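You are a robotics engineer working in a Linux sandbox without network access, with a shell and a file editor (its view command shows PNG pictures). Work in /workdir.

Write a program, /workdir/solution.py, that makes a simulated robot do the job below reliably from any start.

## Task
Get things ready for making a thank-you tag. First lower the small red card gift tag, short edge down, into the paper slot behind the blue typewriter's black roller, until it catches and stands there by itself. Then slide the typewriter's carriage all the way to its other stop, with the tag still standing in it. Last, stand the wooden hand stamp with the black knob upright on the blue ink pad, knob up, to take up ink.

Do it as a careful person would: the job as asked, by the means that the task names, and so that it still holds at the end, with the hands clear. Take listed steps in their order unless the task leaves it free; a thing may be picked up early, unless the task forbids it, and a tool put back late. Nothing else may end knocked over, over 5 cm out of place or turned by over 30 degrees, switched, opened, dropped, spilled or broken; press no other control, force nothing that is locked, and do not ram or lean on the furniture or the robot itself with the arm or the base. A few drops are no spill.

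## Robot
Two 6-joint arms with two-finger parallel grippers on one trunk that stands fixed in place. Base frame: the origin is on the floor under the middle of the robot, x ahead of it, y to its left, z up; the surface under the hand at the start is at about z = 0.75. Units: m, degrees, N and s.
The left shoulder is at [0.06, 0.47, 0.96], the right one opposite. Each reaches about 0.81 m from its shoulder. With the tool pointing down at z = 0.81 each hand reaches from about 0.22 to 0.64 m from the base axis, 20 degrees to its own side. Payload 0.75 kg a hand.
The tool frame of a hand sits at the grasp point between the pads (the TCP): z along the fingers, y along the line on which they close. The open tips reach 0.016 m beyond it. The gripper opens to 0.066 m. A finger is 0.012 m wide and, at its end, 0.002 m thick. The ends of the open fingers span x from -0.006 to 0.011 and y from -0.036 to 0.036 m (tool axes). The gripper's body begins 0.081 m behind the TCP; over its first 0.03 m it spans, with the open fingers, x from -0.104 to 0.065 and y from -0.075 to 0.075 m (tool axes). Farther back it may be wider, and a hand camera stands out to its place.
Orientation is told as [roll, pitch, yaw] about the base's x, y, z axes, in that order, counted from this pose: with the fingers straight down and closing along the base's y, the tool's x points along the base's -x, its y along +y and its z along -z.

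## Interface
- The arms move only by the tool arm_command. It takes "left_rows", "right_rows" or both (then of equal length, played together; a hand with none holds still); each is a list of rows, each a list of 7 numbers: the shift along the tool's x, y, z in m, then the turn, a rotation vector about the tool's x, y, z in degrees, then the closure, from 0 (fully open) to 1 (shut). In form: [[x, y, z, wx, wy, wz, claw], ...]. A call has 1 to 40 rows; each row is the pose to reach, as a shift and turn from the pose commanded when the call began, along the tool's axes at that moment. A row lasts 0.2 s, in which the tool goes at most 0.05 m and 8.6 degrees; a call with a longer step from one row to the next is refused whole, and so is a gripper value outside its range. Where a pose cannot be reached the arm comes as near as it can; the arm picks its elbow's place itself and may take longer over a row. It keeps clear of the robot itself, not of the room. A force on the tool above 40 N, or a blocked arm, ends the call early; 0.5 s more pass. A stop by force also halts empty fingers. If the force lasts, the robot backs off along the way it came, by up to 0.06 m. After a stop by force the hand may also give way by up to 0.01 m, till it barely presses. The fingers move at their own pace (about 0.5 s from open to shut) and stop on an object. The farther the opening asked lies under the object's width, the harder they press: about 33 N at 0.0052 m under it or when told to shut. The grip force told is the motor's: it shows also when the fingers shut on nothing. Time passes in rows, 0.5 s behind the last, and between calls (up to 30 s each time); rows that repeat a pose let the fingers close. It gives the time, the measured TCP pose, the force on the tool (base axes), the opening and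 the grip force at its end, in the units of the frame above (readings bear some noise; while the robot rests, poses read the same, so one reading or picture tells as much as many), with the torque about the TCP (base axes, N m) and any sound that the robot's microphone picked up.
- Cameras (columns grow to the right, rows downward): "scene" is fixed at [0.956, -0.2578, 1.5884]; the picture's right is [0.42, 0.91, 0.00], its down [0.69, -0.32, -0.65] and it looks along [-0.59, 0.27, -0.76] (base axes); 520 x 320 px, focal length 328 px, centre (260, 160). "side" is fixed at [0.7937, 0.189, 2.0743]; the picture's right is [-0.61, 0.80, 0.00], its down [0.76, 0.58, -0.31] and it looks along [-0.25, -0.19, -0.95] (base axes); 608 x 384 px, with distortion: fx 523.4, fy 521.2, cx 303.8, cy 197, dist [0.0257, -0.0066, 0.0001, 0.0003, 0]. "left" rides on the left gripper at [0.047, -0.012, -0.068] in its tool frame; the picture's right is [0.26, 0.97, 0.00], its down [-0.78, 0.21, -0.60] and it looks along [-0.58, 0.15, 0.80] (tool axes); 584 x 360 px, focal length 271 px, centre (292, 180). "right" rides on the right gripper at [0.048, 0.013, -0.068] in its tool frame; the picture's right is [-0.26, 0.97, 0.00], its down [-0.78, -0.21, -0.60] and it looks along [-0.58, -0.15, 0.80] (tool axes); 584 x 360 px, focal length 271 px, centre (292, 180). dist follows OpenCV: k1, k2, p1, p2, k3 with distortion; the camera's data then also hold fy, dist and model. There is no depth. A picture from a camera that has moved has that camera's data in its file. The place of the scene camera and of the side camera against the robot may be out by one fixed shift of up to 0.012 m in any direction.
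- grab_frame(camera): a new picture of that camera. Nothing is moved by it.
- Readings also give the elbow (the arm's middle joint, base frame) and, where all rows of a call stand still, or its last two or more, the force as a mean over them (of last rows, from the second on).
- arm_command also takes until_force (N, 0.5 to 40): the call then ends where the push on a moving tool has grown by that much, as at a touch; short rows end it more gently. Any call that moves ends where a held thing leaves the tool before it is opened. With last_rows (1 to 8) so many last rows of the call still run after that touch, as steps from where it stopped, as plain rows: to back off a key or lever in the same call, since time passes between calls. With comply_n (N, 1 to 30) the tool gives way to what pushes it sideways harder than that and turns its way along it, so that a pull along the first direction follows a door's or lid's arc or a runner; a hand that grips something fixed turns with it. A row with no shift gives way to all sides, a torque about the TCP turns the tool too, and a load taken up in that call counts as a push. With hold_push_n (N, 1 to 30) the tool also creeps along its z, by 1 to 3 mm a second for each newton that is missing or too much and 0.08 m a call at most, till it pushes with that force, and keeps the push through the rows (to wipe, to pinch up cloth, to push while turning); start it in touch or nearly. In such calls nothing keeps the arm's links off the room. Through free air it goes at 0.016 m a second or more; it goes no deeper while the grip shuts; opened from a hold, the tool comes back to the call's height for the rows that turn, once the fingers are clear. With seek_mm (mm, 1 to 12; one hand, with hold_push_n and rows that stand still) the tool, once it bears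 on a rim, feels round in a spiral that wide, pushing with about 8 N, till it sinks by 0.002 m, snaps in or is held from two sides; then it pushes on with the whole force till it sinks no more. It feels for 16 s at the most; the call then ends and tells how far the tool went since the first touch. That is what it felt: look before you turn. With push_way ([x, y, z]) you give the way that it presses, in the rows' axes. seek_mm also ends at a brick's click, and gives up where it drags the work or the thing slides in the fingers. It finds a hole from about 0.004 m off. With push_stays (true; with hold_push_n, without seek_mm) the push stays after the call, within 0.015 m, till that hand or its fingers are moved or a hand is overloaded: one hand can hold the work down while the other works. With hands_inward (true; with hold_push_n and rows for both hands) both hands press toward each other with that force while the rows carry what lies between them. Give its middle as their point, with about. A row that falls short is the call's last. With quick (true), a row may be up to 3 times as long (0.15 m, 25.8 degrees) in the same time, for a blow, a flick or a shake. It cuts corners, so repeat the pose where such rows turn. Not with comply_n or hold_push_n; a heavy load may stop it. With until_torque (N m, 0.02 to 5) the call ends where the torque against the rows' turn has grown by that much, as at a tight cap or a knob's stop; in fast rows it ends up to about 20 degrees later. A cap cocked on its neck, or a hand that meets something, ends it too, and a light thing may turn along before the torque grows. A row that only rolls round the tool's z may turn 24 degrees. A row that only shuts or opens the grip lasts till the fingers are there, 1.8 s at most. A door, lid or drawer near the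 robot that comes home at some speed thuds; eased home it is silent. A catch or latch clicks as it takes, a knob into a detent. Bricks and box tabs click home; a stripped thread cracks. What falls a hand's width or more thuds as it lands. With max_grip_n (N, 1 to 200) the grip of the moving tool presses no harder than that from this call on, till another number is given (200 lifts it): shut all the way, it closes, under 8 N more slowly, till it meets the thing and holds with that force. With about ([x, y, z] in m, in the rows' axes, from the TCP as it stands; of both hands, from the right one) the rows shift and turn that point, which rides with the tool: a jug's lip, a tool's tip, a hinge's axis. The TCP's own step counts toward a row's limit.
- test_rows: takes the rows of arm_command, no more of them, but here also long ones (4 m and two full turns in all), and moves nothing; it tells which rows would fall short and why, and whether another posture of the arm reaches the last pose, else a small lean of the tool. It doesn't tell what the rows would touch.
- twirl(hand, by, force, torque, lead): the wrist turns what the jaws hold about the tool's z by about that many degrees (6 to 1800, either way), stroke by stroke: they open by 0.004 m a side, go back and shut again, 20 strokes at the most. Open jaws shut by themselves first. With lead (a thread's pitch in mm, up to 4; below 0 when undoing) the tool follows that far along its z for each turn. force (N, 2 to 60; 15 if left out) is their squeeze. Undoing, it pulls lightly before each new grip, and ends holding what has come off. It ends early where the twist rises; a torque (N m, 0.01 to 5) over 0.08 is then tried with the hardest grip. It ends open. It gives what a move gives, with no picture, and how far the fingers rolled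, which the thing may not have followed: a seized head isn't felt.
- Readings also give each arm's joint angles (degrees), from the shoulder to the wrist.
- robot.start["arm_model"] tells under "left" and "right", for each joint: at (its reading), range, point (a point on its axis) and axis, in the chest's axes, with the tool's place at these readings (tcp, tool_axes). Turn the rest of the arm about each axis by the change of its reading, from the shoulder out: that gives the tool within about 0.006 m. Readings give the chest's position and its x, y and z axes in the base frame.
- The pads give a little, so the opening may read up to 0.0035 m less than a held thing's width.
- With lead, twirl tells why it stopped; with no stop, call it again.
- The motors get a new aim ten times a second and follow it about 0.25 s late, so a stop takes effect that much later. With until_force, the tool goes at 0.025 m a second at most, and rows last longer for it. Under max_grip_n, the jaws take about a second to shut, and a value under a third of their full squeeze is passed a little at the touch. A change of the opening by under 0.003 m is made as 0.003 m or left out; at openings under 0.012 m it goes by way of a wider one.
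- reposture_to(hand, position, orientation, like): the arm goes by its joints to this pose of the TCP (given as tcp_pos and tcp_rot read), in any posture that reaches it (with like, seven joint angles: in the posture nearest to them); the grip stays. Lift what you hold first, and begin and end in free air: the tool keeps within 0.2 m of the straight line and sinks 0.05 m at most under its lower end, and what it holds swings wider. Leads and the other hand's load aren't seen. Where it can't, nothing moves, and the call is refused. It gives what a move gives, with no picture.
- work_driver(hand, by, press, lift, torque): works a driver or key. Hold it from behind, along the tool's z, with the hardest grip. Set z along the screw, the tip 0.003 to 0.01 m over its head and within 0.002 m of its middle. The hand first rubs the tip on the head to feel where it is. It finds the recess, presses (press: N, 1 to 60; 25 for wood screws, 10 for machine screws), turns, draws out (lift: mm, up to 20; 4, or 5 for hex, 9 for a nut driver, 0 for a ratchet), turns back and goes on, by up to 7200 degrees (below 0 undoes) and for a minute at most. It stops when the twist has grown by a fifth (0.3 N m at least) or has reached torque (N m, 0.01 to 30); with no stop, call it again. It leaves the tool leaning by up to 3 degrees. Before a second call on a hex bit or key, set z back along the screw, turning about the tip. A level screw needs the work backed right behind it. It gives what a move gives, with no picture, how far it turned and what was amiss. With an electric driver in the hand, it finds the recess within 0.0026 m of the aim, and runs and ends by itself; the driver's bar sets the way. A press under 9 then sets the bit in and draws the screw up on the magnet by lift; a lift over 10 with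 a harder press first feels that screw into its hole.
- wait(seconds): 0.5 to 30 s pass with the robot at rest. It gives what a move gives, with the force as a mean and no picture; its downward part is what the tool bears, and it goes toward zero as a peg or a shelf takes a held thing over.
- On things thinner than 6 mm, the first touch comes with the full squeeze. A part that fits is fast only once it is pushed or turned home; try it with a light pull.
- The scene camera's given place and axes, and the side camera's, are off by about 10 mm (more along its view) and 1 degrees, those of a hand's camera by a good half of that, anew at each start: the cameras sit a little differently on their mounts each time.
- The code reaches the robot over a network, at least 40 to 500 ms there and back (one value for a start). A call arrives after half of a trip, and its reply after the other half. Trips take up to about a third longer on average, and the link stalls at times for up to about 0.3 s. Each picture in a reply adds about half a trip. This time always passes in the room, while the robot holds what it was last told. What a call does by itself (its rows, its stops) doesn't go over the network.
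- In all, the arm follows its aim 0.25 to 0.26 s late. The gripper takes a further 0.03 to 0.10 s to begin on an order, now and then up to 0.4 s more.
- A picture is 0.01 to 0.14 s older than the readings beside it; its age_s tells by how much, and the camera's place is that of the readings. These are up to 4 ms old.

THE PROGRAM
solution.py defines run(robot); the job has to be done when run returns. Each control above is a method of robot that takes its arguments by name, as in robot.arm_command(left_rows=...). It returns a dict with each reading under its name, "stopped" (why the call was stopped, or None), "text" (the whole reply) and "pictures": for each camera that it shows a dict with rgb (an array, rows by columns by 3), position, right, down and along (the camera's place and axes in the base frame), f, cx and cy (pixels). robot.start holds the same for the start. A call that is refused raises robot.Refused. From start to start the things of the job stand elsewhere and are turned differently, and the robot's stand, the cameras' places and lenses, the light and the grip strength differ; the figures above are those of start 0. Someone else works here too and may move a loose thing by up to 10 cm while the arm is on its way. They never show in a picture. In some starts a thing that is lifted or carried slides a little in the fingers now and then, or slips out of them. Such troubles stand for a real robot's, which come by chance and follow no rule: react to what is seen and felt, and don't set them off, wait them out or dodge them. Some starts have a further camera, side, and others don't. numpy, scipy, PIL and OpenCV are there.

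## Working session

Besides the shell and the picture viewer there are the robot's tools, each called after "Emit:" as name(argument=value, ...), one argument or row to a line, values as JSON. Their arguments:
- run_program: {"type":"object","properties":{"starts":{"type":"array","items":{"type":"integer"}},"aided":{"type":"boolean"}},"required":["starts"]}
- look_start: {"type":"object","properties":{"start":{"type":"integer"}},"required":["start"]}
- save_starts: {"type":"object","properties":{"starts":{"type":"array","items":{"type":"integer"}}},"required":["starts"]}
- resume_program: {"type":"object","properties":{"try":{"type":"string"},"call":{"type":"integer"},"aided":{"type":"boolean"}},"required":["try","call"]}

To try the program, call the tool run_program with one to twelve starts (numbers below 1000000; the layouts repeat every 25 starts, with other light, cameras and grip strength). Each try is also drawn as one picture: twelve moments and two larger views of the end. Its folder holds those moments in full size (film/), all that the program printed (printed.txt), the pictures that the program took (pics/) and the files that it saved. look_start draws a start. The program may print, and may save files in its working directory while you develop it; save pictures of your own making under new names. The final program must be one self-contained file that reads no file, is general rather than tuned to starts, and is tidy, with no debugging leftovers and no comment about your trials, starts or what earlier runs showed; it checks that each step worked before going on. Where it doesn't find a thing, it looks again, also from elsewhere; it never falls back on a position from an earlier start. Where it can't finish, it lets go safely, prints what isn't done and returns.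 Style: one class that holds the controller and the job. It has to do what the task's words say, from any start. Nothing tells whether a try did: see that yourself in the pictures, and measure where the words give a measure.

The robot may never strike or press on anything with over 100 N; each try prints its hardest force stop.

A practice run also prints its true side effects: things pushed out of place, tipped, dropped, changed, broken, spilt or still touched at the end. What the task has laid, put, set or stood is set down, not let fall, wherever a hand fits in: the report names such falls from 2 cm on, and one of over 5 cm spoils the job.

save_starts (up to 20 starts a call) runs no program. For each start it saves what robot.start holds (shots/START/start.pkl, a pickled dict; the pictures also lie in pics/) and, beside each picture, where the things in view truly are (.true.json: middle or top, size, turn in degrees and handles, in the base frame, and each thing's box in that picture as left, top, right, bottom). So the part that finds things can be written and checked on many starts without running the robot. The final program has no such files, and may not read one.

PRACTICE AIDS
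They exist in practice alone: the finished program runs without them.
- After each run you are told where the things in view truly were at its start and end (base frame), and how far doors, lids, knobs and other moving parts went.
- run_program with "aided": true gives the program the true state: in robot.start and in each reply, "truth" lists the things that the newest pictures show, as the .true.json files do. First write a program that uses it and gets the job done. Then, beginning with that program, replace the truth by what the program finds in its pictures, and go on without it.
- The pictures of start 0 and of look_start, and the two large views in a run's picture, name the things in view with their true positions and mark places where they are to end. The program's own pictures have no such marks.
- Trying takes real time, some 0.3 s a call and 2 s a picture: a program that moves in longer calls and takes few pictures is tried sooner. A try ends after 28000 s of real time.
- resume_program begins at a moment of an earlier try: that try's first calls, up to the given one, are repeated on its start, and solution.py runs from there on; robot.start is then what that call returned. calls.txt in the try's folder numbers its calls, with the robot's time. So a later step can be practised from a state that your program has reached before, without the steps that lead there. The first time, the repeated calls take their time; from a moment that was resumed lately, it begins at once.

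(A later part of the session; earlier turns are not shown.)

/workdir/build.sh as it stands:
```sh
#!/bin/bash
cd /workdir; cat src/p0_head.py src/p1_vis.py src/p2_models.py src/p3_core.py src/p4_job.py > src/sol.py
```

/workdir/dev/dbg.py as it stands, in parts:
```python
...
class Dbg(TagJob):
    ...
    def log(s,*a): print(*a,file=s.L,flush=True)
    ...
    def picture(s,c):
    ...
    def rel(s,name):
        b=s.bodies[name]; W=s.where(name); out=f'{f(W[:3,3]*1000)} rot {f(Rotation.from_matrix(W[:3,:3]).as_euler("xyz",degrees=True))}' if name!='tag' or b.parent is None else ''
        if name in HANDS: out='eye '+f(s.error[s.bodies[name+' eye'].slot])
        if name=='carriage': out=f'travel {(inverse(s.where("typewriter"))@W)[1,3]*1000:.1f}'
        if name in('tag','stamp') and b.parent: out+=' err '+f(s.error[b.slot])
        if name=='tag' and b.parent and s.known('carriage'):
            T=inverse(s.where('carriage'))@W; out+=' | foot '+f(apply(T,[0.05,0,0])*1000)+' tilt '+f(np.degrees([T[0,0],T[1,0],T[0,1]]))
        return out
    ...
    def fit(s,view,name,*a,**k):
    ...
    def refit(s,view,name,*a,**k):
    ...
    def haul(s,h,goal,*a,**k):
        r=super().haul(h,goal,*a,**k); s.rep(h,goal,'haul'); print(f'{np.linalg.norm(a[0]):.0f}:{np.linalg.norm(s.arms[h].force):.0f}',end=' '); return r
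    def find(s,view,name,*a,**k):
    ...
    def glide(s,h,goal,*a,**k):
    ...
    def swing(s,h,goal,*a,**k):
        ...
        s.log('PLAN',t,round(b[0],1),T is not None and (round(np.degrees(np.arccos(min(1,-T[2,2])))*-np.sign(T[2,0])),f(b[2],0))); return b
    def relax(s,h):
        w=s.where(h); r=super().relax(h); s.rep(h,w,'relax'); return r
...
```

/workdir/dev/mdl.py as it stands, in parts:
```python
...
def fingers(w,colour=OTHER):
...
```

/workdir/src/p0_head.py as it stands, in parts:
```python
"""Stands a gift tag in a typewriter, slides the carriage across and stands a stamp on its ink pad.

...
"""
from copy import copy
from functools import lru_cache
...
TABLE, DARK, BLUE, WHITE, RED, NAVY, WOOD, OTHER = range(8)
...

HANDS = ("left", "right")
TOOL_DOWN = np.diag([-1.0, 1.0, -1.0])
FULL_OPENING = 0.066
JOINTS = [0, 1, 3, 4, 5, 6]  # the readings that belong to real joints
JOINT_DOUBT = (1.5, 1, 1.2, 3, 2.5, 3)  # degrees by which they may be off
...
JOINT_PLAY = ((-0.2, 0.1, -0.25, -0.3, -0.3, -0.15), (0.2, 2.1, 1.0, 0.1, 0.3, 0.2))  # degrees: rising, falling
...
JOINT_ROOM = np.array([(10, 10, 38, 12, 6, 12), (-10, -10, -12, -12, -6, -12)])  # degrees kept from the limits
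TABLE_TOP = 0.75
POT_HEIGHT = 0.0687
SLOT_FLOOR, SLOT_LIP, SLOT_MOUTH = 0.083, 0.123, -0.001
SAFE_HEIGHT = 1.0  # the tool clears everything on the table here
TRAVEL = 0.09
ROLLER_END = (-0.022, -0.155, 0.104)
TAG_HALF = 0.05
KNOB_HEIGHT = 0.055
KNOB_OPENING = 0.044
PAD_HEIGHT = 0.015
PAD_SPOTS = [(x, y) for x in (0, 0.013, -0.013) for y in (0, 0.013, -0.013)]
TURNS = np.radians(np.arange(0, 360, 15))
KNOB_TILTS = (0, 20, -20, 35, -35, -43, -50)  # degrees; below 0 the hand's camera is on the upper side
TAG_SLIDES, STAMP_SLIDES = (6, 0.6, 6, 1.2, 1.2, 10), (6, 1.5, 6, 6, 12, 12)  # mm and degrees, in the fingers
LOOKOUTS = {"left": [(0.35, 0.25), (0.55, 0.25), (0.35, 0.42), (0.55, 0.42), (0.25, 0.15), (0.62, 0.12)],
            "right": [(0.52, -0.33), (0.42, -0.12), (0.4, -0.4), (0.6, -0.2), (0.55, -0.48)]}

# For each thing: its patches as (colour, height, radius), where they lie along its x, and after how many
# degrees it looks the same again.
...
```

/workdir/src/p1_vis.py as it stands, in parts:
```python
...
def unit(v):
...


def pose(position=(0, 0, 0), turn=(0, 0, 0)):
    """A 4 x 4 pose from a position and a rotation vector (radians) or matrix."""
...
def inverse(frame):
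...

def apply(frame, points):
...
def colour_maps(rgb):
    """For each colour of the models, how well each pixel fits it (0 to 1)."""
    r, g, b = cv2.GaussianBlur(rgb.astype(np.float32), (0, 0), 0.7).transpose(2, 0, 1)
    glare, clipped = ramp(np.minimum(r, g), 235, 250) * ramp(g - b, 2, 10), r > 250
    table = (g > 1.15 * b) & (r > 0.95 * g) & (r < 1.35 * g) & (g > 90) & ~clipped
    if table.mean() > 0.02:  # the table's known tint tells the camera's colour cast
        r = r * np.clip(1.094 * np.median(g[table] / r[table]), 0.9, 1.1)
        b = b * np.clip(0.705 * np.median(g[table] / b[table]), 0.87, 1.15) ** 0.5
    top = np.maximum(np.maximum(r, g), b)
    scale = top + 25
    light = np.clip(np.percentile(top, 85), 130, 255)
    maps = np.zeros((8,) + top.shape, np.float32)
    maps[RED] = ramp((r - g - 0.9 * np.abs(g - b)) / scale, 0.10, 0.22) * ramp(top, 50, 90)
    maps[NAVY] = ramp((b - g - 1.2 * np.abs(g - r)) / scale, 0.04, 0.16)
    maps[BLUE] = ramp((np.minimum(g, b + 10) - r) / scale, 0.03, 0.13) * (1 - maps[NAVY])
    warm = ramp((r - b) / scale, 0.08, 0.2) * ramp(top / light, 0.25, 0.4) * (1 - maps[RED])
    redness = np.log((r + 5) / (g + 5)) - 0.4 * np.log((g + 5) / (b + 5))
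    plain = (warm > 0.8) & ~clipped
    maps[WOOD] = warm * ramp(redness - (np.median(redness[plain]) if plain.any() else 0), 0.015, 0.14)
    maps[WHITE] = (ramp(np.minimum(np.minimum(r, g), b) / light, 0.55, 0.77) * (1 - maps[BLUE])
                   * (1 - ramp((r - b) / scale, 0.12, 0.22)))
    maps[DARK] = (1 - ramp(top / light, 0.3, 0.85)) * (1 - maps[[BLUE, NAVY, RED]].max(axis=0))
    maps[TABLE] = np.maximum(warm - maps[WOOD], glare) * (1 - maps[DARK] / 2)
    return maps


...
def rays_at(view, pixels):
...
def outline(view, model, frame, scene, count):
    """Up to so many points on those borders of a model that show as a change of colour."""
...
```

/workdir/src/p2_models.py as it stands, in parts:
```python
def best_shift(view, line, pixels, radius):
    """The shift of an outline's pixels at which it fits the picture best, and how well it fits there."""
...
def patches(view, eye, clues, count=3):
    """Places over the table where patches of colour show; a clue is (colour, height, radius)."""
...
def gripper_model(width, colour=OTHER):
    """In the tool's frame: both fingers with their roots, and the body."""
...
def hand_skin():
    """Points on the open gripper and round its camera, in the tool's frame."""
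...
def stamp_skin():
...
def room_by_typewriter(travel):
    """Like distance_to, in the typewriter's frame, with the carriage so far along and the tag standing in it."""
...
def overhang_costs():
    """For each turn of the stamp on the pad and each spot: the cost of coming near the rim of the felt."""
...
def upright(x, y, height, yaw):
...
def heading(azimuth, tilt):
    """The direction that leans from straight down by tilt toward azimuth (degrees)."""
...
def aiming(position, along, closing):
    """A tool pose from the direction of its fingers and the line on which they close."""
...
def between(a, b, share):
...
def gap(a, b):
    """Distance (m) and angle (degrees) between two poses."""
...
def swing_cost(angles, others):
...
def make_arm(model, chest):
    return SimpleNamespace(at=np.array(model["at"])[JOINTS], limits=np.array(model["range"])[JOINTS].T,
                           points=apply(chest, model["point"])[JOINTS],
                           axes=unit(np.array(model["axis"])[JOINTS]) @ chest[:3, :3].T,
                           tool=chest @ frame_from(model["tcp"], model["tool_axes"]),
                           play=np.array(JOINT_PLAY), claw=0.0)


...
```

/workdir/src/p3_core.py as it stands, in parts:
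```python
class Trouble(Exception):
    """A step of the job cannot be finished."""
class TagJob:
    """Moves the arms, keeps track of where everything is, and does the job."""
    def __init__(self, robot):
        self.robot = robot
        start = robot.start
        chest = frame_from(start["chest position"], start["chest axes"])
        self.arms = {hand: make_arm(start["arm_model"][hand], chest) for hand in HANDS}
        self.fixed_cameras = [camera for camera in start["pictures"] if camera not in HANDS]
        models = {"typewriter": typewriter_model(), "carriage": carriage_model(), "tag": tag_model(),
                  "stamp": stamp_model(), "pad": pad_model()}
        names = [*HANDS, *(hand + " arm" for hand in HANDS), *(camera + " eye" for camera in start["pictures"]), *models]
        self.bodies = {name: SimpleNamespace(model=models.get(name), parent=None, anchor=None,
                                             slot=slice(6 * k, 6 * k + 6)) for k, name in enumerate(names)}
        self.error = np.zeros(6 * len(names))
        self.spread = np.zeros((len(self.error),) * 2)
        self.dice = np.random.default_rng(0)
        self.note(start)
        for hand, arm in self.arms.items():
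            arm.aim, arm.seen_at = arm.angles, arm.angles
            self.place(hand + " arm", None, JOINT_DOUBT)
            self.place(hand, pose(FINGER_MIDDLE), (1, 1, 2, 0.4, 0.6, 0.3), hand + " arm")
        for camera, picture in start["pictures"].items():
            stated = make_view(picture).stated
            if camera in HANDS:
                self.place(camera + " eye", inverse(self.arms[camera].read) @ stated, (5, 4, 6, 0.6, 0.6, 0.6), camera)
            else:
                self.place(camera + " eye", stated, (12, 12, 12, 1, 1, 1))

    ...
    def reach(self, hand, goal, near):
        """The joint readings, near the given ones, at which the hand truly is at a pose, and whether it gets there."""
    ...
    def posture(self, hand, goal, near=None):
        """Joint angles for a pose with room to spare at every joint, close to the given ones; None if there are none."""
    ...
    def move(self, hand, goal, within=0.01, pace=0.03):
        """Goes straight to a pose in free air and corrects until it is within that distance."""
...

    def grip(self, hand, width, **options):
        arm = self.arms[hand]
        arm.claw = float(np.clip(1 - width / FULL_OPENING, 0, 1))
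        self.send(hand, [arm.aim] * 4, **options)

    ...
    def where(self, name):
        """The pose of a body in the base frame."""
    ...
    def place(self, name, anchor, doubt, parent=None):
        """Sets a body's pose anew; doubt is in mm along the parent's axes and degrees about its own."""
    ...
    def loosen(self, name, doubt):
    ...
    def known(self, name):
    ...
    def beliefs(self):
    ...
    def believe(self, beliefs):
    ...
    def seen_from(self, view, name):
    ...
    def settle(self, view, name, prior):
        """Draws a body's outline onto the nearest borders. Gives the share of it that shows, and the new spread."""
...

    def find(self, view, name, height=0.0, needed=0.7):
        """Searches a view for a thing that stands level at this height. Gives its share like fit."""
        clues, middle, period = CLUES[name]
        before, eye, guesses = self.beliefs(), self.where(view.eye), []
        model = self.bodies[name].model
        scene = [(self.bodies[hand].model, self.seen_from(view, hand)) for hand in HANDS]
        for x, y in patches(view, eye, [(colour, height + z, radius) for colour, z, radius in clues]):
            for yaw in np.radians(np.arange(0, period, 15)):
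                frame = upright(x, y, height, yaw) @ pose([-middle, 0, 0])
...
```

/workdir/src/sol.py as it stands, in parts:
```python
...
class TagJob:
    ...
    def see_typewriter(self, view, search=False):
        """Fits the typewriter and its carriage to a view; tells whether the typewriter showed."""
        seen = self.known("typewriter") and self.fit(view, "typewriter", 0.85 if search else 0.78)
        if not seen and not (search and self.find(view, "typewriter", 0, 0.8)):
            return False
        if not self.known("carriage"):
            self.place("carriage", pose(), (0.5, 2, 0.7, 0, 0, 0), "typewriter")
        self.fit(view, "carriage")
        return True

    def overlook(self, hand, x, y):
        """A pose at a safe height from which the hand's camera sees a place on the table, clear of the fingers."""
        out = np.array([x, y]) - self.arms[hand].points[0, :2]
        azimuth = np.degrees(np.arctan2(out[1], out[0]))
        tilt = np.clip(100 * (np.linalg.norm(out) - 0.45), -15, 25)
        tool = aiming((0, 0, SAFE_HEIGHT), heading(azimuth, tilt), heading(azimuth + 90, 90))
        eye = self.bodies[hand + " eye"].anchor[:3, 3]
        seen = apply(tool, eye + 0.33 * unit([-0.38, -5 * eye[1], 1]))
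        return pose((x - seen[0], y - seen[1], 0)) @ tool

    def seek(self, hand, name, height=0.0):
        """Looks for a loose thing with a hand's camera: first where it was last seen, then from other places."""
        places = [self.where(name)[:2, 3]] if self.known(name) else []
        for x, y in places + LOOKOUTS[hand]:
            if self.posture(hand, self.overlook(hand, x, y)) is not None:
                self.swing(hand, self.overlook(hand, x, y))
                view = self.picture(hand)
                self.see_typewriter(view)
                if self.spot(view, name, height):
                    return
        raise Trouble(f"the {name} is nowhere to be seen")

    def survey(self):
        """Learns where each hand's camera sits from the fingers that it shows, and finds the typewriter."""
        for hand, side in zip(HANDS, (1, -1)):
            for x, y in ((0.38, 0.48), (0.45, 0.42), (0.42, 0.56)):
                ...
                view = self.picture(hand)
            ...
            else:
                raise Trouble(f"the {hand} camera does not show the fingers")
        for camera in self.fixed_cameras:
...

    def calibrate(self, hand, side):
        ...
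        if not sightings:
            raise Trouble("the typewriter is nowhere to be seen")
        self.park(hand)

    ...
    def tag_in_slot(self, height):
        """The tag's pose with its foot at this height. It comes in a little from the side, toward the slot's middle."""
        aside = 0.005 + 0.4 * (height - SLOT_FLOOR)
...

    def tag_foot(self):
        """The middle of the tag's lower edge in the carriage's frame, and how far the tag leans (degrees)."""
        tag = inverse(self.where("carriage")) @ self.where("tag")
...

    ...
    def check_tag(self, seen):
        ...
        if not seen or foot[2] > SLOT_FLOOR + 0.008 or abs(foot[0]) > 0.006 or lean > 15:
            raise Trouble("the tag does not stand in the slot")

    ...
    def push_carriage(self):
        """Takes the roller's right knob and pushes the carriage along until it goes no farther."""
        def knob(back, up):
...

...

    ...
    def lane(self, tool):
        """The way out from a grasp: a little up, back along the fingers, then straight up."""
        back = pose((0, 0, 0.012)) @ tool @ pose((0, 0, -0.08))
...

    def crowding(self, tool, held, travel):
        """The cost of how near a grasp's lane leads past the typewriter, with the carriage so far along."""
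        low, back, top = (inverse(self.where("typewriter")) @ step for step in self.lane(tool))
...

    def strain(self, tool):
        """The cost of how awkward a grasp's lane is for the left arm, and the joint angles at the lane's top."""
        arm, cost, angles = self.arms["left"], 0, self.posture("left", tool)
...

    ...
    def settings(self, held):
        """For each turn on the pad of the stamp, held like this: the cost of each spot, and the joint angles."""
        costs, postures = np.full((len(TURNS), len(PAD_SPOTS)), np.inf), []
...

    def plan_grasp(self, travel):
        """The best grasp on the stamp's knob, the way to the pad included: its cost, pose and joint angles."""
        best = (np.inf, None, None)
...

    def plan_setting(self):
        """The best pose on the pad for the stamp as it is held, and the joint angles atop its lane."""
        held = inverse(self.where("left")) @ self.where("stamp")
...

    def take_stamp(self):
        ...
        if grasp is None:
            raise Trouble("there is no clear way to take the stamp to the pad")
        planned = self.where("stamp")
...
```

View /tmp/m.jpg

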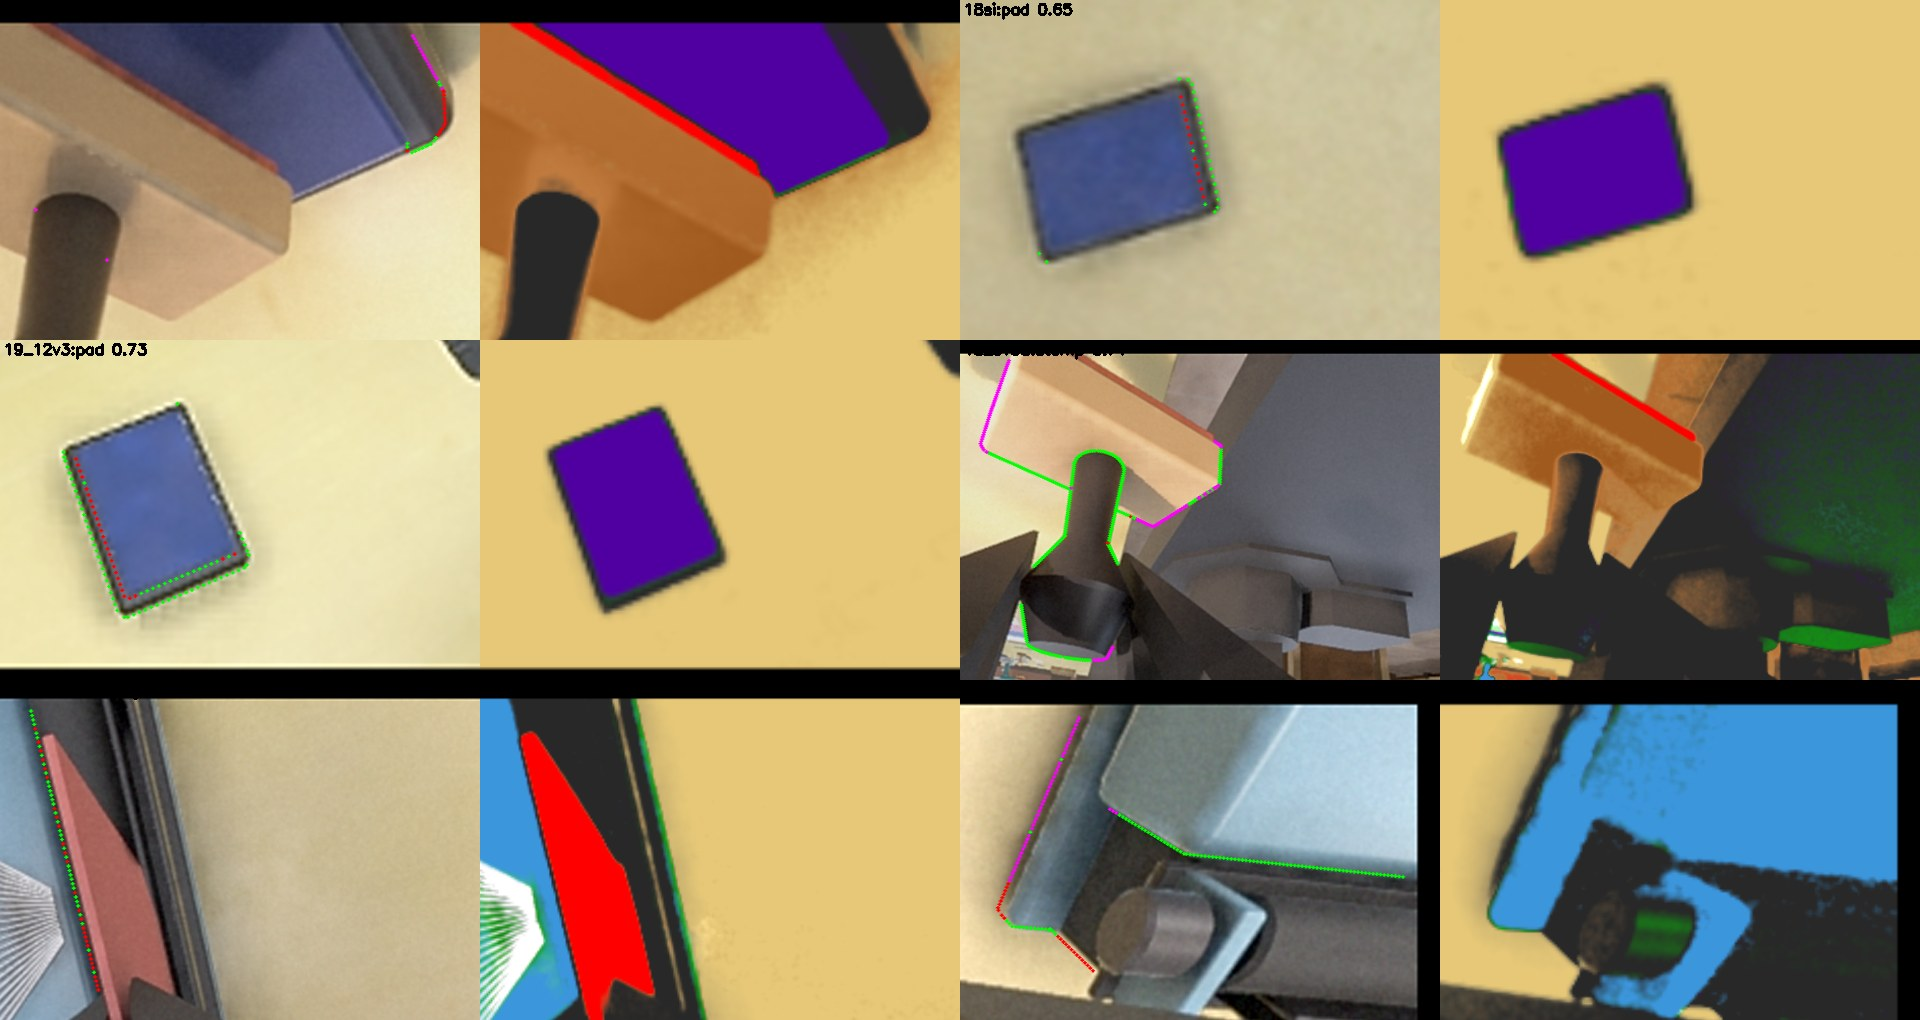

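```bash
cd /workdir; cp -r src src_v2; python - <<'E'
import re
def sub(path,pairs):
    s=open(path).read()
    for a,b in pairs:
        assert s.count(a)==1,(path,a,s.count(a))
        s=s.replace(a,b)
    open(path,'w').write(s)
sub('src/p1_vis.py',[("(1 - maps[DARK] / 2)","(1 - maps[DARK] / 3)")])
s=open('src/p0_head.py').read()
a=s.index('# For each thing: its patches')
s=s[:a]+'''# For each thing: its patches as (colour, height, radius), where they lie along its x, after how many degrees it
# looks the same again, and the heights at which it may rest.
CLUES = {"typewriter": ([(BLUE, 0.07, 0.1)], -0.11, 360, [0]),
         "tag": ([(RED, 0.0, 0.03)], 0.0, 360, [POT_HEIGHT, 0]),
         "stamp": ([(WOOD, 0.015, 0.025), (DARK, 0.055, 0.014)], 0.0, 180, [0, PAD_HEIGHT]),
         "pad": ([(NAVY, 0.015, 0.04)], 0.0, 180, [0])}
'''
s=s.replace('HANDS = ("left", "right")\n','HANDS = ("left", "right")\nCARRIER = {"tag": "right", "stamp": "left"}\nTRIES = 6\n')
open('src/p0_head.py','w').write(s)
sub('src/p2_models.py',[("play=np.array(JOINT_PLAY), claw=0.0)","play=np.array(JOINT_PLAY), claw=0.0, way_in=None)")])
s=open('src/p3_core.py').read()
a=s.index('    def find(self')
s=s[:a]+'''    def over_pad(self, frame):
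        return self.known("pad") and (np.abs((inverse(self.where("pad")) @ frame)[:2, 3]) < (0.052, 0.04)).all()

    def guesses(self, view, name, height):
        """Poses at this height in which a thing might stand in a view, each with a score."""
        clues, middle, period, _ = CLUES[name]
        eye, model = self.where(view.eye), self.bodies[name].model
        scene = [(self.bodies[hand].model, self.seen_from(view, hand)) for hand in HANDS]
        for x, y in patches(view, eye, [(colour, height + z, radius) for colour, z, radius in clues]):
            if name == "stamp" and self.over_pad(upright(x, y, 0, 0)) != (height > 0):
                continue
            for yaw in np.radians(np.arange(0, period, 15)):
                frame = upright(x, y, height, yaw) @ pose([-middle, 0, 0])
                seen = inverse(eye) @ frame
                line = outline(view, model, seen, scene + [(model, seen)], 120)
                if len(line.points) >= 12:
                    radius = np.clip(0.7 * clues[0][2] * view.f / seen[2, 3], 4, 50)
                    shift, score = best_shift(view, line, line.pixels, radius)
                    ends = rays_at(view, line.pixels.mean(axis=0) + [[0, 0], shift]) @ eye[:3, :3].T
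                    slide = np.diff(ends * (TABLE_TOP + height + clues[0][1] - eye[2, 3]) / ends[:, 2:], axis=0)[0]
                    yield score, pose(slide) @ frame

    def find(self, view, name, needed):
        """Searches a whole view for a thing. Gives its share like fit."""
        guesses = [guess for height in CLUES[name][3] for guess in self.guesses(view, name, height)]
        best, before = 0, self.beliefs()
        after = before
        for _, frame in sorted(guesses, key=lambda guess: -guess[0])[:4]:
            self.believe(before)
            self.place(name, frame, (10, 10, 2, 0.3, 0.3, 8))
            prior, spread = self.error, self.spread
            share = self.fit(view, name, needed, 2)
            if share > best:
                self.spread = spread
                self.loosen(name, (300, 300, 0, 0, 0, 90))  # the guess itself is no evidence
                self.spread = self.settle(view, name, prior)[1]
                best, after = share, self.beliefs()
        self.believe(after)
        return best
'''
s=s.replace('''    def grip(self, hand, width, **options):''','''    def withdraw(self, hand):
        """Takes a hand out by the way it came in, and up to where it and its load clear everything."""
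        arm = self.arms[hand]
        way_in, arm.way_in = arm.way_in, None
        if way_in is not None:
            self.move(hand, way_in, pace=0.015)
        rise = SAFE_HEIGHT + 0.04 * (self.bodies["tag"].parent == hand) - self.where(hand)[2, 3]
        if rise > 0.015:
            self.move(hand, pose((0, 0, rise)) @ self.where(hand))

    def park(self, hand):
        self.withdraw(hand)
        self.swing(hand, aiming((0.38, 0.42 if hand == "left" else -0.42, SAFE_HEIGHT), heading(0, 0), (0, 1, 0)))

    def grip(self, hand, width, **options):''')
s=s.replace('SimpleNamespace(model=models.get(name), parent=None, anchor=None,','SimpleNamespace(model=models.get(name), parent=None, anchor=None, home=None,')
open('src/p3_core.py','w').write(s)
E
cat > src/p4_job.py <<'E'

    def spot(self, view, name):
        """Finds a loose thing in a view, near where it was or anywhere else; tells whether it showed."""
        before = self.beliefs()
        near = self.known(name) and self.refit(view, name, (12, 12, 0, 0, 0, 8))
        if near < 0.85:
            after = self.beliefs()
            self.believe(before)
            if self.find(view, name, max(0.68, near + 0.1)):
                return True
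            self.believe(after)
        return near > 0

    def see_typewriter(self, view, search=False):
        """Fits the typewriter and its carriage to a view; tells whether the typewriter showed."""
        seen = self.known("typewriter") and self.fit(view, "typewriter", 0.75)
        if search and seen < 0.85 and self.find(view, "typewriter", max(0.75, seen + 0.05)):
            seen = True
            if not self.known("carriage"):
                self.place("carriage", pose(), (0.5, 0, 0.7, 0, 0, 0), "typewriter")
            self.loosen("carriage", (0, 3, 0, 0, 0, 0))
        if seen and not self.fit(view, "carriage") and search:
            self.refit(view, "carriage", (0, 30, 0, 0, 0, 0))
        return seen > 0

    def watch_typewriter(self, hand):
        """A hand's view of the typewriter, which has to be where it was."""
        view = self.picture(hand)
        if not self.see_typewriter(view):
            raise Trouble("the typewriter does not show where it was")
        return view

    def look_round(self):
        """Looks for everything that is loose with the fixed cameras; tells whether the typewriter showed."""
        seen = False
        for camera in self.fixed_cameras:
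            view = self.picture(camera)
            seen |= self.see_typewriter(view, True)
            for name in ("tag", "pad", "stamp"):
                if self.bodies[name].parent is None:
                    self.spot(view, name)
        return seen

    def overlook(self, hand, x, y):
        """A pose at a safe height from which the hand's camera sees a place on the table, clear of the fingers."""
        out = np.array([x, y]) - self.arms[hand].points[0, :2]
        azimuth = np.degrees(np.arctan2(out[1], out[0]))
        tilt = np.clip(100 * (np.linalg.norm(out) - 0.45), -15, 25)
        tool = aiming((0, 0, SAFE_HEIGHT), heading(azimuth, tilt), heading(azimuth + 90, 90))
        eye = self.bodies[hand + " eye"].anchor[:3, 3]
        seen = apply(tool, eye + 0.33 * unit([-0.38, -5 * eye[1], 1]))
        return pose((x - seen[0], y - seen[1], 0)) @ tool

    def seek(self, hand, name):
        """Looks for a loose thing with a hand's camera: first where it was last seen, then from other places."""
        places = [self.where(name)[:2, 3]] if self.known(name) else []
        for x, y in places + LOOKOUTS[hand]:
            if self.posture(hand, self.overlook(hand, x, y)) is not None:
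                self.swing(hand, self.overlook(hand, x, y))
                view = self.picture(hand)
                self.see_typewriter(view)
                if self.spot(view, name):
                    return
        raise Trouble(f"the {name} is nowhere to be seen")

    def sight_typewriter(self, hand):
        """Looks at the typewriter from two postures, which also tells how far the arm's joint readings are off."""
        side, sightings = 1 if hand == "left" else -1, 0
        for x, y, azimuth, tilt in ((-0.15, 0.07, 180, 10), (-0.1, 0.2, -90, 20), (-0.18, 0.12, 180, 0),
                                    (-0.05, 0.17, -130, 25), (-0.2, 0.03, 180, 15)):
            frame = self.where("typewriter") if self.known("typewriter") else upright(0.5, -0.05, 0, 0)
            closing = (0, 1, 0) if azimuth == 180 else heading(side * azimuth + 90, 90)
            goal = frame @ aiming((x, side * y, SAFE_HEIGHT - TABLE_TOP), heading(side * azimuth, tilt), closing)
            if sightings < 2 and self.posture(hand, goal) is not None:
                self.swing(hand, goal)
                sightings += self.see_typewriter(self.picture(hand), True)
        self.park(hand)
        if not sightings:
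            raise Trouble("the typewriter is nowhere to be seen")

    def survey(self):
        """Learns where each hand's camera sits from the fingers that it shows, and finds the things."""
        for hand, side in zip(HANDS, (1, -1)):
            self.withdraw(hand)
            for x, y in ((0.38, 0.48), (0.45, 0.42), (0.42, 0.56)):
                self.swing(hand, aiming((x, side * y, SAFE_HEIGHT), heading(180, 15), (0, 1, 0)))
                view = self.picture(hand)
                self.bodies[hand].model = gripper_model(self.arms[hand].width, DARK)
                if self.fit(view, hand, 0.75, 20):
                    break
            else:
                raise Trouble(f"the {hand} camera does not show the fingers")
        self.look_round()
        for hand in HANDS:
            self.sight_typewriter(hand)

    # ------------------------------------------------------------ holding things

    def lane(self, tool):
        """The way out from a grasp: a little up, back along the fingers, then straight up."""
        back = pose((0, 0, 0.012)) @ tool @ pose((0, 0, -0.08))
        return [tool, back, pose((0, 0, SAFE_HEIGHT - back[2, 3])) @ back]

    def in_hand(self, name):
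        return self.bodies[name].parent == CARRIER[name]

    def take_up(self, name, held, doubt):
        """Shuts the fingers on a thing, which from now on goes with the hand."""
        self.grip(CARRIER[name], 0)
        self.bodies[name].home = self.where(name)
        self.place(name, held, doubt, CARRIER[name])

    def check_hold(self, name, view=None):
        """Measures how a thing sits in the fingers, and forgets where it is if it has left them."""
        hand = CARRIER[name]
        view = view or self.picture(hand)
        seen = any(self.refit(view, name, scale * SLIDES[name]) for scale in (1, 2.5))
        if not (seen if name == "tag" else self.arms[hand].width > 0.008):
            self.place(name, None, np.zeros(6))
            raise Trouble(f"the {name} is not in the fingers")

    def carrying(self, name, goal):
        """The hand's pose at which what it holds is at this goal."""
        return goal @ inverse(self.where(name)) @ self.where(CARRIER[name])

    def set_down(self, name, goal):
        """Lowers a thing the last bit to where it rests, lets go of it and draws back."""
        hand = CARRIER[name]
        self.glide(hand, pose((0, 0, -0.003)) @ self.carrying(name, goal), 0.004, False)
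        self.relax(hand)
        self.place(name, goal, (3, 3, 1, 1, 1, 3))
        self.grip(hand, KNOB_OPENING)
        self.arms[hand].way_in = self.lane(self.where(hand))[1]
        self.move(hand, self.arms[hand].way_in, pace=0.015)

    def put_back(self, name):
        """Takes what a hand holds back to where it came from."""
        hand, home = CARRIER[name], self.bodies[name].home
        self.withdraw(hand)
        low, back, top = self.lane(self.carrying(name, home))
        self.swing(hand, top)
        self.move(hand, back)
        self.move(hand, pose((0, 0, 0.012)) @ low, 0.003, 0.015)
        self.set_down(name, home)
        self.withdraw(hand)

    # ------------------------------------------------------------ the tag

    def tag_in_slot(self, height):
        """The tag's pose with its foot at this height. It comes in a little from the side, toward the slot's middle."""
        aside = 0.005 + 0.4 * (height - SLOT_FLOOR)
        return self.where("carriage") @ pose((SLOT_MOUTH, -aside, height + TAG_HALF), (0, np.pi / 2, 0))

    def tag_foot(self):
        """The middle of the tag's lower edge in the carriage's frame, and how far the tag leans (degrees)."""
        tag = inverse(self.where("carriage")) @ self.where("tag")
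        return apply(tag, (TAG_HALF, 0, 0)), np.degrees(np.arccos(np.clip(-tag[2, 0], -1, 1)))

    def take_tag(self):
        """Takes the tag by a corner that overhangs its pot."""
        self.seek("right", "tag")
        if self.where("tag")[2, 3] < TABLE_TOP + POT_HEIGHT / 2:
            raise Trouble("the tag lies flat on the table")
        corner = (-0.041, -0.02, 0)
        for lean in (30, 35, 40, 45, 50):
            held = inverse(aiming(corner, heading(lean, 90), (0, 0, 1)))
            angles = self.posture("right", self.tag_in_slot(SLOT_LIP + 0.03) @ inverse(held))
            if angles is not None and angles[2] > 48:
                break

        def goal(back, up):
            grasp = aiming(corner, heading(lean, 80), (0, 0, 1))
            return pose((0, 0, up)) @ self.where("tag") @ grasp @ pose((0, 0, -back))

        self.swing("right", goal(0.08, 0.13))
        self.grip("right", 0.032)
        self.arms["right"].way_in = goal(0.08, 0.03)
        for back, up in ((0.08, 0.03), (0.04, 0.004), (0, 0.004)):
            self.move("right", goal(back, up), 0.003 if back else 0.002, 0.03 if back else 0.015)
            seen = self.spot(self.picture("right"), "tag")
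            if not seen or gap(self.where("right"), goal(back, up))[0] > 0.006 + 0.4 * back:
                raise Trouble("the tag is not where it was")
        self.take_up("tag", held, (3, 0.5, 3, 1.5, 1.5, 3))
        self.arms["right"].way_in = None
        self.move("right", pose((0, 0, 0.05)) @ self.where("right"), pace=0.015)
        self.check_hold("tag")
        self.withdraw("right")

    def watch_tag(self):
        """Measures the tag in the hand against the slot, from both hands' cameras."""
        self.refit(self.watch_typewriter("left"), "tag", SLIDES["tag"])
        view = self.picture("right")
        self.see_typewriter(view)
        self.check_hold("tag", view)

    def lower_tag(self):
        """Lowers the tag in stages to the slot's floor and lets go of it, while the other hand's camera watches."""
        self.swing("left", self.where("carriage") @ aiming((-0.06, 0.2, 0.22), heading(-80, 28), (1, 0.17, 0)))
        self.watch_typewriter("left")
        self.swing("right", pose((0, -0.03, 0)) @ self.carrying("tag", self.tag_in_slot(SLOT_LIP + 0.08)))
        self.check_hold("tag")
        for height in (*np.add(SLOT_LIP, (0.04, 0.02, 0.008, -0.005, -0.02)), SLOT_FLOOR - 0.001):
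            for _ in range(4 if 0 < height - SLOT_LIP < 0.01 else 1):
                moved = self.glide("right", self.carrying("tag", self.tag_in_slot(height)), 0.008, height > SLOT_LIP)
                self.watch_tag()
                foot, lean = self.tag_foot()
                if abs(foot[0] - SLOT_MOUTH) < 0.002:
                    break
            if not moved or height < SLOT_LIP + 0.01 and (abs(foot[0]) > 0.005 or foot[2] > height + 0.006 or lean > 8):
                raise Trouble("the tag does not go straight into the slot")
        self.place("tag", inverse(self.where("carriage")) @ self.where("tag"), (2, 2, 1, 2, 5, 2), "carriage")
        self.grip("right", 0.03)
        self.arms["right"].way_in = self.where("right") @ pose((0, 0, -0.06))
        self.withdraw("right")
        self.park("left")

    def inspect(self):
        """Looks at the carriage from above, and makes sure that the tag stands in it."""
        self.swing("right", self.where("carriage") @ aiming((-0.11, -0.13, 0.26), heading(50, 5), heading(140, 90)))
        view = self.watch_typewriter("right")
        self.refit(view, "carriage", (0, 15, 0, 0, 0, 0))
        seen = any(self.refit(view, "tag", (2, along, 2, 2, 8, 8)) for along in (8, 30))
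        foot, lean = self.tag_foot()
        if not seen or foot[2] > SLOT_FLOOR + 0.008 or abs(foot[0]) > 0.006 or lean > 15:
            raise Trouble("the tag does not stand in the slot")

    def insert_tag(self):
        if self.bodies["tag"].parent is None:
            self.take_tag()
        if self.in_hand("tag"):
            self.lower_tag()
        self.inspect()

    # ------------------------------------------------------------ the carriage

    def travel(self):
        return (inverse(self.where("typewriter")) @ self.where("carriage"))[1, 3]

    def push_carriage(self):
        """Takes the roller's right knob and pushes the carriage along until it goes no farther."""
        def knob(back, up):
            return self.where("carriage") @ aiming(np.add(ROLLER_END, (0, -back, up)), heading(90, 35), (1, 0, 0))

        arm = self.arms["right"]
        self.swing("right", knob(0.04, 0.15))
        self.grip("right", 0.045)
        self.move("right", knob(0.015, 0.04), 0.004)
        self.watch_typewriter("right")
        arm.way_in = knob(0.02, 0.05)
        self.move("right", knob(0, 0), 0.003, 0.015)
        self.grip("right", 0, max_grip_n=20)
        start, along = self.where("right"), self.where("typewriter")[:3, 1]
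        first = aim = travel = self.travel()
        force, stalls = 5, 0
        while arm.width > 0.018 and force < 25 and travel < TRAVEL + 0.012:
            aim = min(aim, travel + 0.002) + np.clip(TRAVEL + 0.002 - travel, 0.002, 0.03)
            self.haul("right", pose((aim - first) * along) @ start, force * along)
            last, travel = travel, first + (self.where("right") - start)[:3, 3] @ along
            stalls = stalls + 1 if travel - last < 0.0007 else 0
            if stalls >= 2 and travel > TRAVEL - 0.002:
                break
            force += 3 if (stalls or aim - travel > 0.004) and travel < TRAVEL - 0.002 else 0
        self.relax("right")
        self.grip("right", 0.04, max_grip_n=200)
        self.place("carriage", pose((0, min(travel, TRAVEL), 0)), (0.5, 4, 0.7, 0, 0, 0), "typewriter")
        self.loosen("typewriter", (2, 2, 0, 0, 0, 0.5))
        arm.way_in = pose((0, -0.02, 0.05)) @ self.where("right")
        self.withdraw("right")
        self.watch_typewriter("right")

    def slide_carriage(self):
        if self.travel() < TRAVEL - 0.003:
            self.push_carriage()
        self.inspect()
        if self.travel() < TRAVEL - 0.003:
            raise Trouble("the carriage is short of its stop")
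        self.park("right")

    # ------------------------------------------------------------ the stamp

    def crowding(self, tool, held, travel):
        """The cost of how near a grasp's lane leads past the typewriter, with the carriage so far along."""
        low, back, top = (inverse(self.where("typewriter")) @ step for step in self.lane(tool))
        steps = [low, between(low, back, 0.3), between(low, back, 0.65), back, between(back, top, 0.3)]
        distance, room = room_by_typewriter(travel), np.inf
        for step in steps:
            room = min(room, distance(apply(step, hand_skin())), distance(apply(step @ held, stamp_skin())) + 0.006)
            if room < 0.002:
                return np.inf
        return 3000 * max(0, 0.025 - room) + 10000 * max(0, 0.012 - room)

    def strain(self, tool):
        """The cost of how awkward a grasp's lane is for the left arm, and the joint angles at the lane's top."""
        arm, angles = self.arms["left"], self.posture("left", tool)
        headroom = apply(tool, hand_skin())[:, 2].min() - TABLE_TOP
        if angles is None or headroom < 0.008:
            return np.inf, arm.angles
        cost = 0
        for step in self.lane(tool):
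            last, (angles, reached) = angles, self.reach("left", step, angles)
            beyond = np.abs(angles - np.clip(angles, *(arm.limits + JOINT_ROOM))).max()
            if not reached or angles[4] * np.sign(last[4]) < 15 or beyond > 3:
                return np.inf, arm.angles
            cost = max(cost, max(0, 35 - abs(angles[4])) + max(0, 55 - angles[2]) + 0.1 * abs(angles[3]))
        return cost + 8000 * max(0, 0.02 - headroom), angles

    def stamp_on_pad(self, turn, spot=(0, 0)):
        return self.where("pad") @ pose((*spot, PAD_HEIGHT), (0, 0, turn))

    def settings(self, held):
        """For each turn on the pad of the stamp, held like this: the cost of each spot, and the joint angles."""
        costs, postures = np.full((len(TURNS), len(PAD_SPOTS)), np.inf), []
        for row, turn in zip(costs, TURNS):
            strain, angles = self.strain(self.stamp_on_pad(turn) @ inverse(held))
            if strain < np.inf:
                row[:] = [strain + self.crowding(self.stamp_on_pad(turn, spot) @ inverse(held), held, TRAVEL)
                          for spot in PAD_SPOTS]
            postures.append(angles)
        return costs, np.array(postures)

    def plan_grasp(self, travel):
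        """The best grasp on the stamp's knob, the way to the pad included: its cost, pose and joint angles."""
        best = (np.inf, None, None)
        for tilt in KNOB_TILTS:
            if best[0] < abs(tilt) + 15:
                break
            first = aiming((0, 0, KNOB_HEIGHT), heading(0, tilt), (0, 1, 0))
            costs, postures = self.settings(inverse(first))
            for k, turn in enumerate(TURNS if costs.min() + abs(tilt) < best[0] else ()):
                grasp = pose(turn=(0, 0, turn)) @ first
                tool = self.where("stamp") @ grasp
                strain, angles = self.strain(tool)
                onward = costs + np.roll(overhang_costs(), k, axis=0) + swing_cost(postures, angles)[:, None]
                cost = (abs(tilt) + strain + self.crowding(tool, inverse(grasp), travel) + onward.min()
                        + swing_cost(self.arms["left"].angles, angles))
                if cost < best[0]:
                    best = (cost, grasp, angles)
        return best

    def plan_setting(self):
        """The best pose on the pad for the stamp as it is held, and the joint angles atop its lane."""
        held = inverse(self.where("left")) @ self.where("stamp")
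        costs, postures = self.settings(held)
        costs += overhang_costs() + swing_cost(postures, self.arms["left"].angles)[:, None]
        if costs.min() == np.inf:
            self.put_back("stamp")
            raise Trouble("there is no clear way to the pad with the stamp held like this")
        turn, spot = np.unravel_index(costs.argmin(), costs.shape)
        standing = self.stamp_on_pad(TURNS[turn], PAD_SPOTS[spot])
        angles = self.reach("left", self.lane(standing @ inverse(held))[2], postures[turn])[0]
        return inverse(self.where("pad")) @ standing, angles

    def check_unmoved(self, view, name, planned):
        """Makes sure that a thing shows in a view, near enough to where it was for the way planned to it."""
        seen = self.spot(view, name)
        far, turn = gap(planned, self.where(name))
        if not seen or far > 0.02 or turn > 20:
            raise Trouble(f"the {name} is not where it was")

    def take_stamp(self):
        """Takes the stamp by its knob and lifts it."""
        _, grasp, angles = self.plan_grasp(TRAVEL if self.travel() > TRAVEL / 2 else 0)
        if grasp is None:
            raise Trouble("there is no clear way to take the stamp to the pad")
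        planned = self.where("stamp")
        self.swing("left", None, angles)
        self.grip("left", KNOB_OPENING)
        self.arms["left"].way_in = self.lane(planned @ grasp)[1]
        for back in (0.09, 0.04, 0):
            self.move("left", self.where("stamp") @ grasp @ pose((0, 0, -back)), 0.003 + 0.05 * back, 0.015 + 0.2 * back)
            self.check_unmoved(self.picture("left"), "stamp", planned)
        self.take_up("stamp", inverse(grasp), (3, 1, 3, 2, 5, 5))
        self.move("left", pose((0, 0, 0.012)) @ self.where("left"), pace=0.01)
        self.withdraw("left")
        self.check_hold("stamp")

    def set_stamp(self):
        """Stands the stamp on the pad and lets go of it."""
        standing, angles = self.plan_setting()
        planned = self.where("pad")
        self.swing("left", None, angles)
        self.check_hold("stamp")
        self.arms["left"].way_in = self.lane(self.carrying("stamp", planned @ standing))[1]
        for back in (0.08, 0.04, 0):
            goal = pose((0, 0, 0.012)) @ self.carrying("stamp", self.where("pad") @ standing) @ pose((0, 0, -back))
            self.move("left", goal, 0.004, 0.015 + 0.2 * back)
            view = self.picture("left")
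            self.check_hold("stamp", view)
            self.check_unmoved(view, "pad", planned)
        self.set_down("stamp", self.where("pad") @ standing)
        view = self.picture("left")
        self.fit(view, "pad")
        if not self.refit(view, "stamp", (8, 8, 2, 3, 3, 8)):
            raise Trouble("the stamp does not show where it was set down")

    def inked(self):
        """Whether the stamp was last seen standing upright on the pad's felt."""
        stamp = inverse(self.where("pad")) @ self.where("stamp")
        return stamp[2, 2] > 0.99 and (np.abs(stamp[:3, 3] - (0, 0, PAD_HEIGHT)) < (0.03, 0.022, 0.005)).all()

    def take_stamp_early(self):
        """Picks the stamp up at once if the carriage is going to be in the way of that."""
        if not self.in_hand("stamp"):
            self.seek("left", "pad")
            self.seek("left", "stamp")
            if self.plan_grasp(TRAVEL)[0] > self.plan_grasp(0)[0] + 15:
                self.take_stamp()

    def ink_stamp(self):
        if not self.in_hand("stamp"):
            self.seek("left", "pad")
            self.seek("left", "stamp")
            if not self.inked():
                self.take_stamp()
        if self.in_hand("stamp"):
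            self.set_stamp()
        if not self.inked():
            raise Trouble("the stamp does not stand upright on the pad")
        self.park("left")

    # ------------------------------------------------------------ the whole job

    def regroup(self):
        """Takes both hands out of the way and finds out how things stand."""
        for name, hand in CARRIER.items():
            self.withdraw(hand)
            with suppress(Trouble):
                if self.in_hand(name):
                    self.check_hold(name)
        for hand in HANDS:
            self.park(hand)
        if not self.look_round():
            self.sight_typewriter("left" if self.in_hand("tag") else "right")

    def persist(self, step):
        """Does a step; after a setback it regroups and begins the step anew, a few times."""
        for attempt in range(1, TRIES + 1):
            try:
                if attempt > 1:
                    self.regroup()
                return step()
            except (Trouble, self.robot.Refused) as trouble:
                print(f"Setback: {trouble}.")
        raise Trouble("too many setbacks")

    def let_go(self):
        """Puts back what the hands hold and takes them out of the way, as far as that can be done."""
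        for name, hand in CARRIER.items():
            with suppress(Trouble, self.robot.Refused):
                if self.in_hand(name):
                    self.put_back(name)
                self.park(hand)

    def run(self):
        parts = [("standing the tag in the slot", [self.survey, self.insert_tag]),
                 ("sliding the carriage to its other stop", [self.take_stamp_early, self.slide_carriage]),
                 ("standing the stamp on the ink pad", [self.ink_stamp]),
                 ("making sure that the tag and the carriage have stayed", [self.slide_carriage])]
        try:
            while parts:
                for step in parts[0][1]:
                    self.persist(step)
                del parts[0]
        except Trouble:
            self.let_go()
        print("Not done: " + "; ".join(label for label, _ in parts) + "." if parts else "The job is done.")


def run(robot):
    TagJob(robot).run()
E
python - <<'E'
s=open('/workdir/src/p0_head.py').read()
s=s.replace('TAG_SLIDES, STAMP_SLIDES = (6, 0.6, 6, 1.2, 1.2, 10), (6, 1.5, 6, 6, 12, 12)  # mm and degrees, in the fingers','SLIDES = {"tag": np.array([6, 0.6, 6, 1.2, 1.2, 10]),  # mm and degrees by which a thing may slide in the fingers\n          "stamp": np.array([6, 1.5, 6, 6, 12, 12])}')
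s=s.replace('from copy import copy','from contextlib import suppress\nfrom copy import copy')
open('/workdir/src/p0_head.py','w').write(s)
s=open('/workdir/dev/dbg.py').read()
s=s.replace("    def relax(s,h):","""    def regroup(s):
        s.log('REGROUP',repr(getattr(s,'last',''))); return super().regroup()
    def persist(s,step):
        def w():
            try: return step()
            except Exception as e: s.last=e; s.log('TROUBLE',repr(e),[x.name for x in traceback.extract_tb(e.__traceback__)][1:]); print(f'[{step.__name__} pic {s.n}]',end=' '); raise
        s.log('STEP',step.__name__); return super().persist(w)
    def relax(s,h):""")
s=s.replace("print(f'{np.linalg.norm(a[0]):.0f}:{np.linalg.norm(s.arms[h].force):.0f}',end=' '); ","")
s=s.replace("and b.parent: out+=' err '","and b.parent and s.known(name): out+=' err '")
open('/workdir/dev/dbg.py','w').write(s)
E
./build.sh; cd dev; python -c "import dbg"; cat t_plan.py
```

```text
import sys,pickle,json,glob,time; sys.path.insert(0,'/workdir/src')
import sol; from sol import *
class R: pass
def job(s,travel=0.09):
    r=R(); r.start=pickle.load(open(f'/workdir/shots/{s}/start.pkl','rb'))
    j=TagJob(r); o={}
    for f in glob.glob(f'/workdir/shots/{s}/**/*.true.json',recursive=True):
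        for t in json.load(open(f))['things']: o[t['name']]=t
    x,y,_=o['typewriter paper slot']['top']
    z=(0,)*6
    j.place('typewriter',upright(x,y,0,0),z); j.place('carriage',pose((0,travel,0)),z,'typewriter')
    j.place('tag',pose((0,-0.005,SLOT_FLOOR+0.05),(0,np.pi/2,0)),z,'carriage')
    for n,k in (('stamp','thanks stamp'),('pad','blue ink pad')):
        j.place(n,upright(*o[k]['centre'][:2],0,np.radians(o[k]['yaw'])),z)
    j.arms['left'].angles=np.array([27.,11,89,0,68,5])
    return j
def desc(j,b):
    if b[1] is None: return 'inf'
    T=j.where('stamp')@b[1]; z=T[:3,2]
    return f'{b[0]:5.1f} tilt {np.degrees(np.arccos(min(1,-z[2])))*-np.sign(T[2,0]):4.0f} az {np.degrees(np.arctan2(z[1],z[0])):4.0f}'
if __name__=='__main__':
  for s in map(int,sys.argv[1:]):
    j=job(s); t=time.time()
    a=j.plan_grasp(0.09); b=j.plan_grasp(0); c=a if a[0]<b[0]+15 else b; out=''
    if c[1] is not None:
        j.arms['left'].angles=c[2]; j.place('stamp',inverse(c[1]),(0,)*6,'left'); st,q=j.plan_setting()
        out=f'spot {(st[:2,3]*1000).round().astype(int)} yaw {np.degrees(turn_of(st)[2]):.0f} q {c[2].round().astype(int)} {q.round().astype(int)}'
    print(f'{s:2d} {time.time()-t:4.1f}s',desc(j:=job(s),a),'|',desc(j,b),' '.join(out.split()),flush=True)
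```

```bash
cd /workdir/dev; export OMP_NUM_THREADS=1 OPENBLAS_NUM_THREADS=1; python t_plan.py 20 2 1 & python t_plan.py 10 19 7; wait
```

```text
20 11.0s 137.4 tilt  -50 az  -78 | 137.4 tilt  -50 az  -78 spot [-13 13] yaw 0 q [-14 -7 125 53 74 67] [ 13 1 115 57 62 78]
10 14.4s  74.0 tilt  -35 az -117 |  66.2 tilt  -20 az -162 spot [-13 0] yaw -135 q [ 19 -4 114 35 78 72] [12 34 59 35 81 98]
 2 11.3s  64.5 tilt  -20 az -130 |  64.5 tilt  -20 az -130 spot [ 13 -13] yaw 0 q [20 13 87 19 87 68] [ 20 38 47 18 87 115]
19 12.4s  81.6 tilt   20 az   -5 |  49.2 tilt  -20 az -155 spot [ 0 13] yaw 0 q [34 11 91 17 90 58] [ 20 11 90 19 70 114]
 1 12.7s 245.2 tilt  -50 az  -65 |  50.7 tilt  -20 az -110 spot [0 0] yaw 90 q [22 14 86 20 80 88] [ 17 35 53 18 84 114]
 7 13.9s  65.1 tilt   35 az  -83 |  53.8 tilt  -35 az -113 spot [0 0] yaw -45 q [ 14 7 99 36 65 -82] [ 16 32 61 19 57 -34]
```

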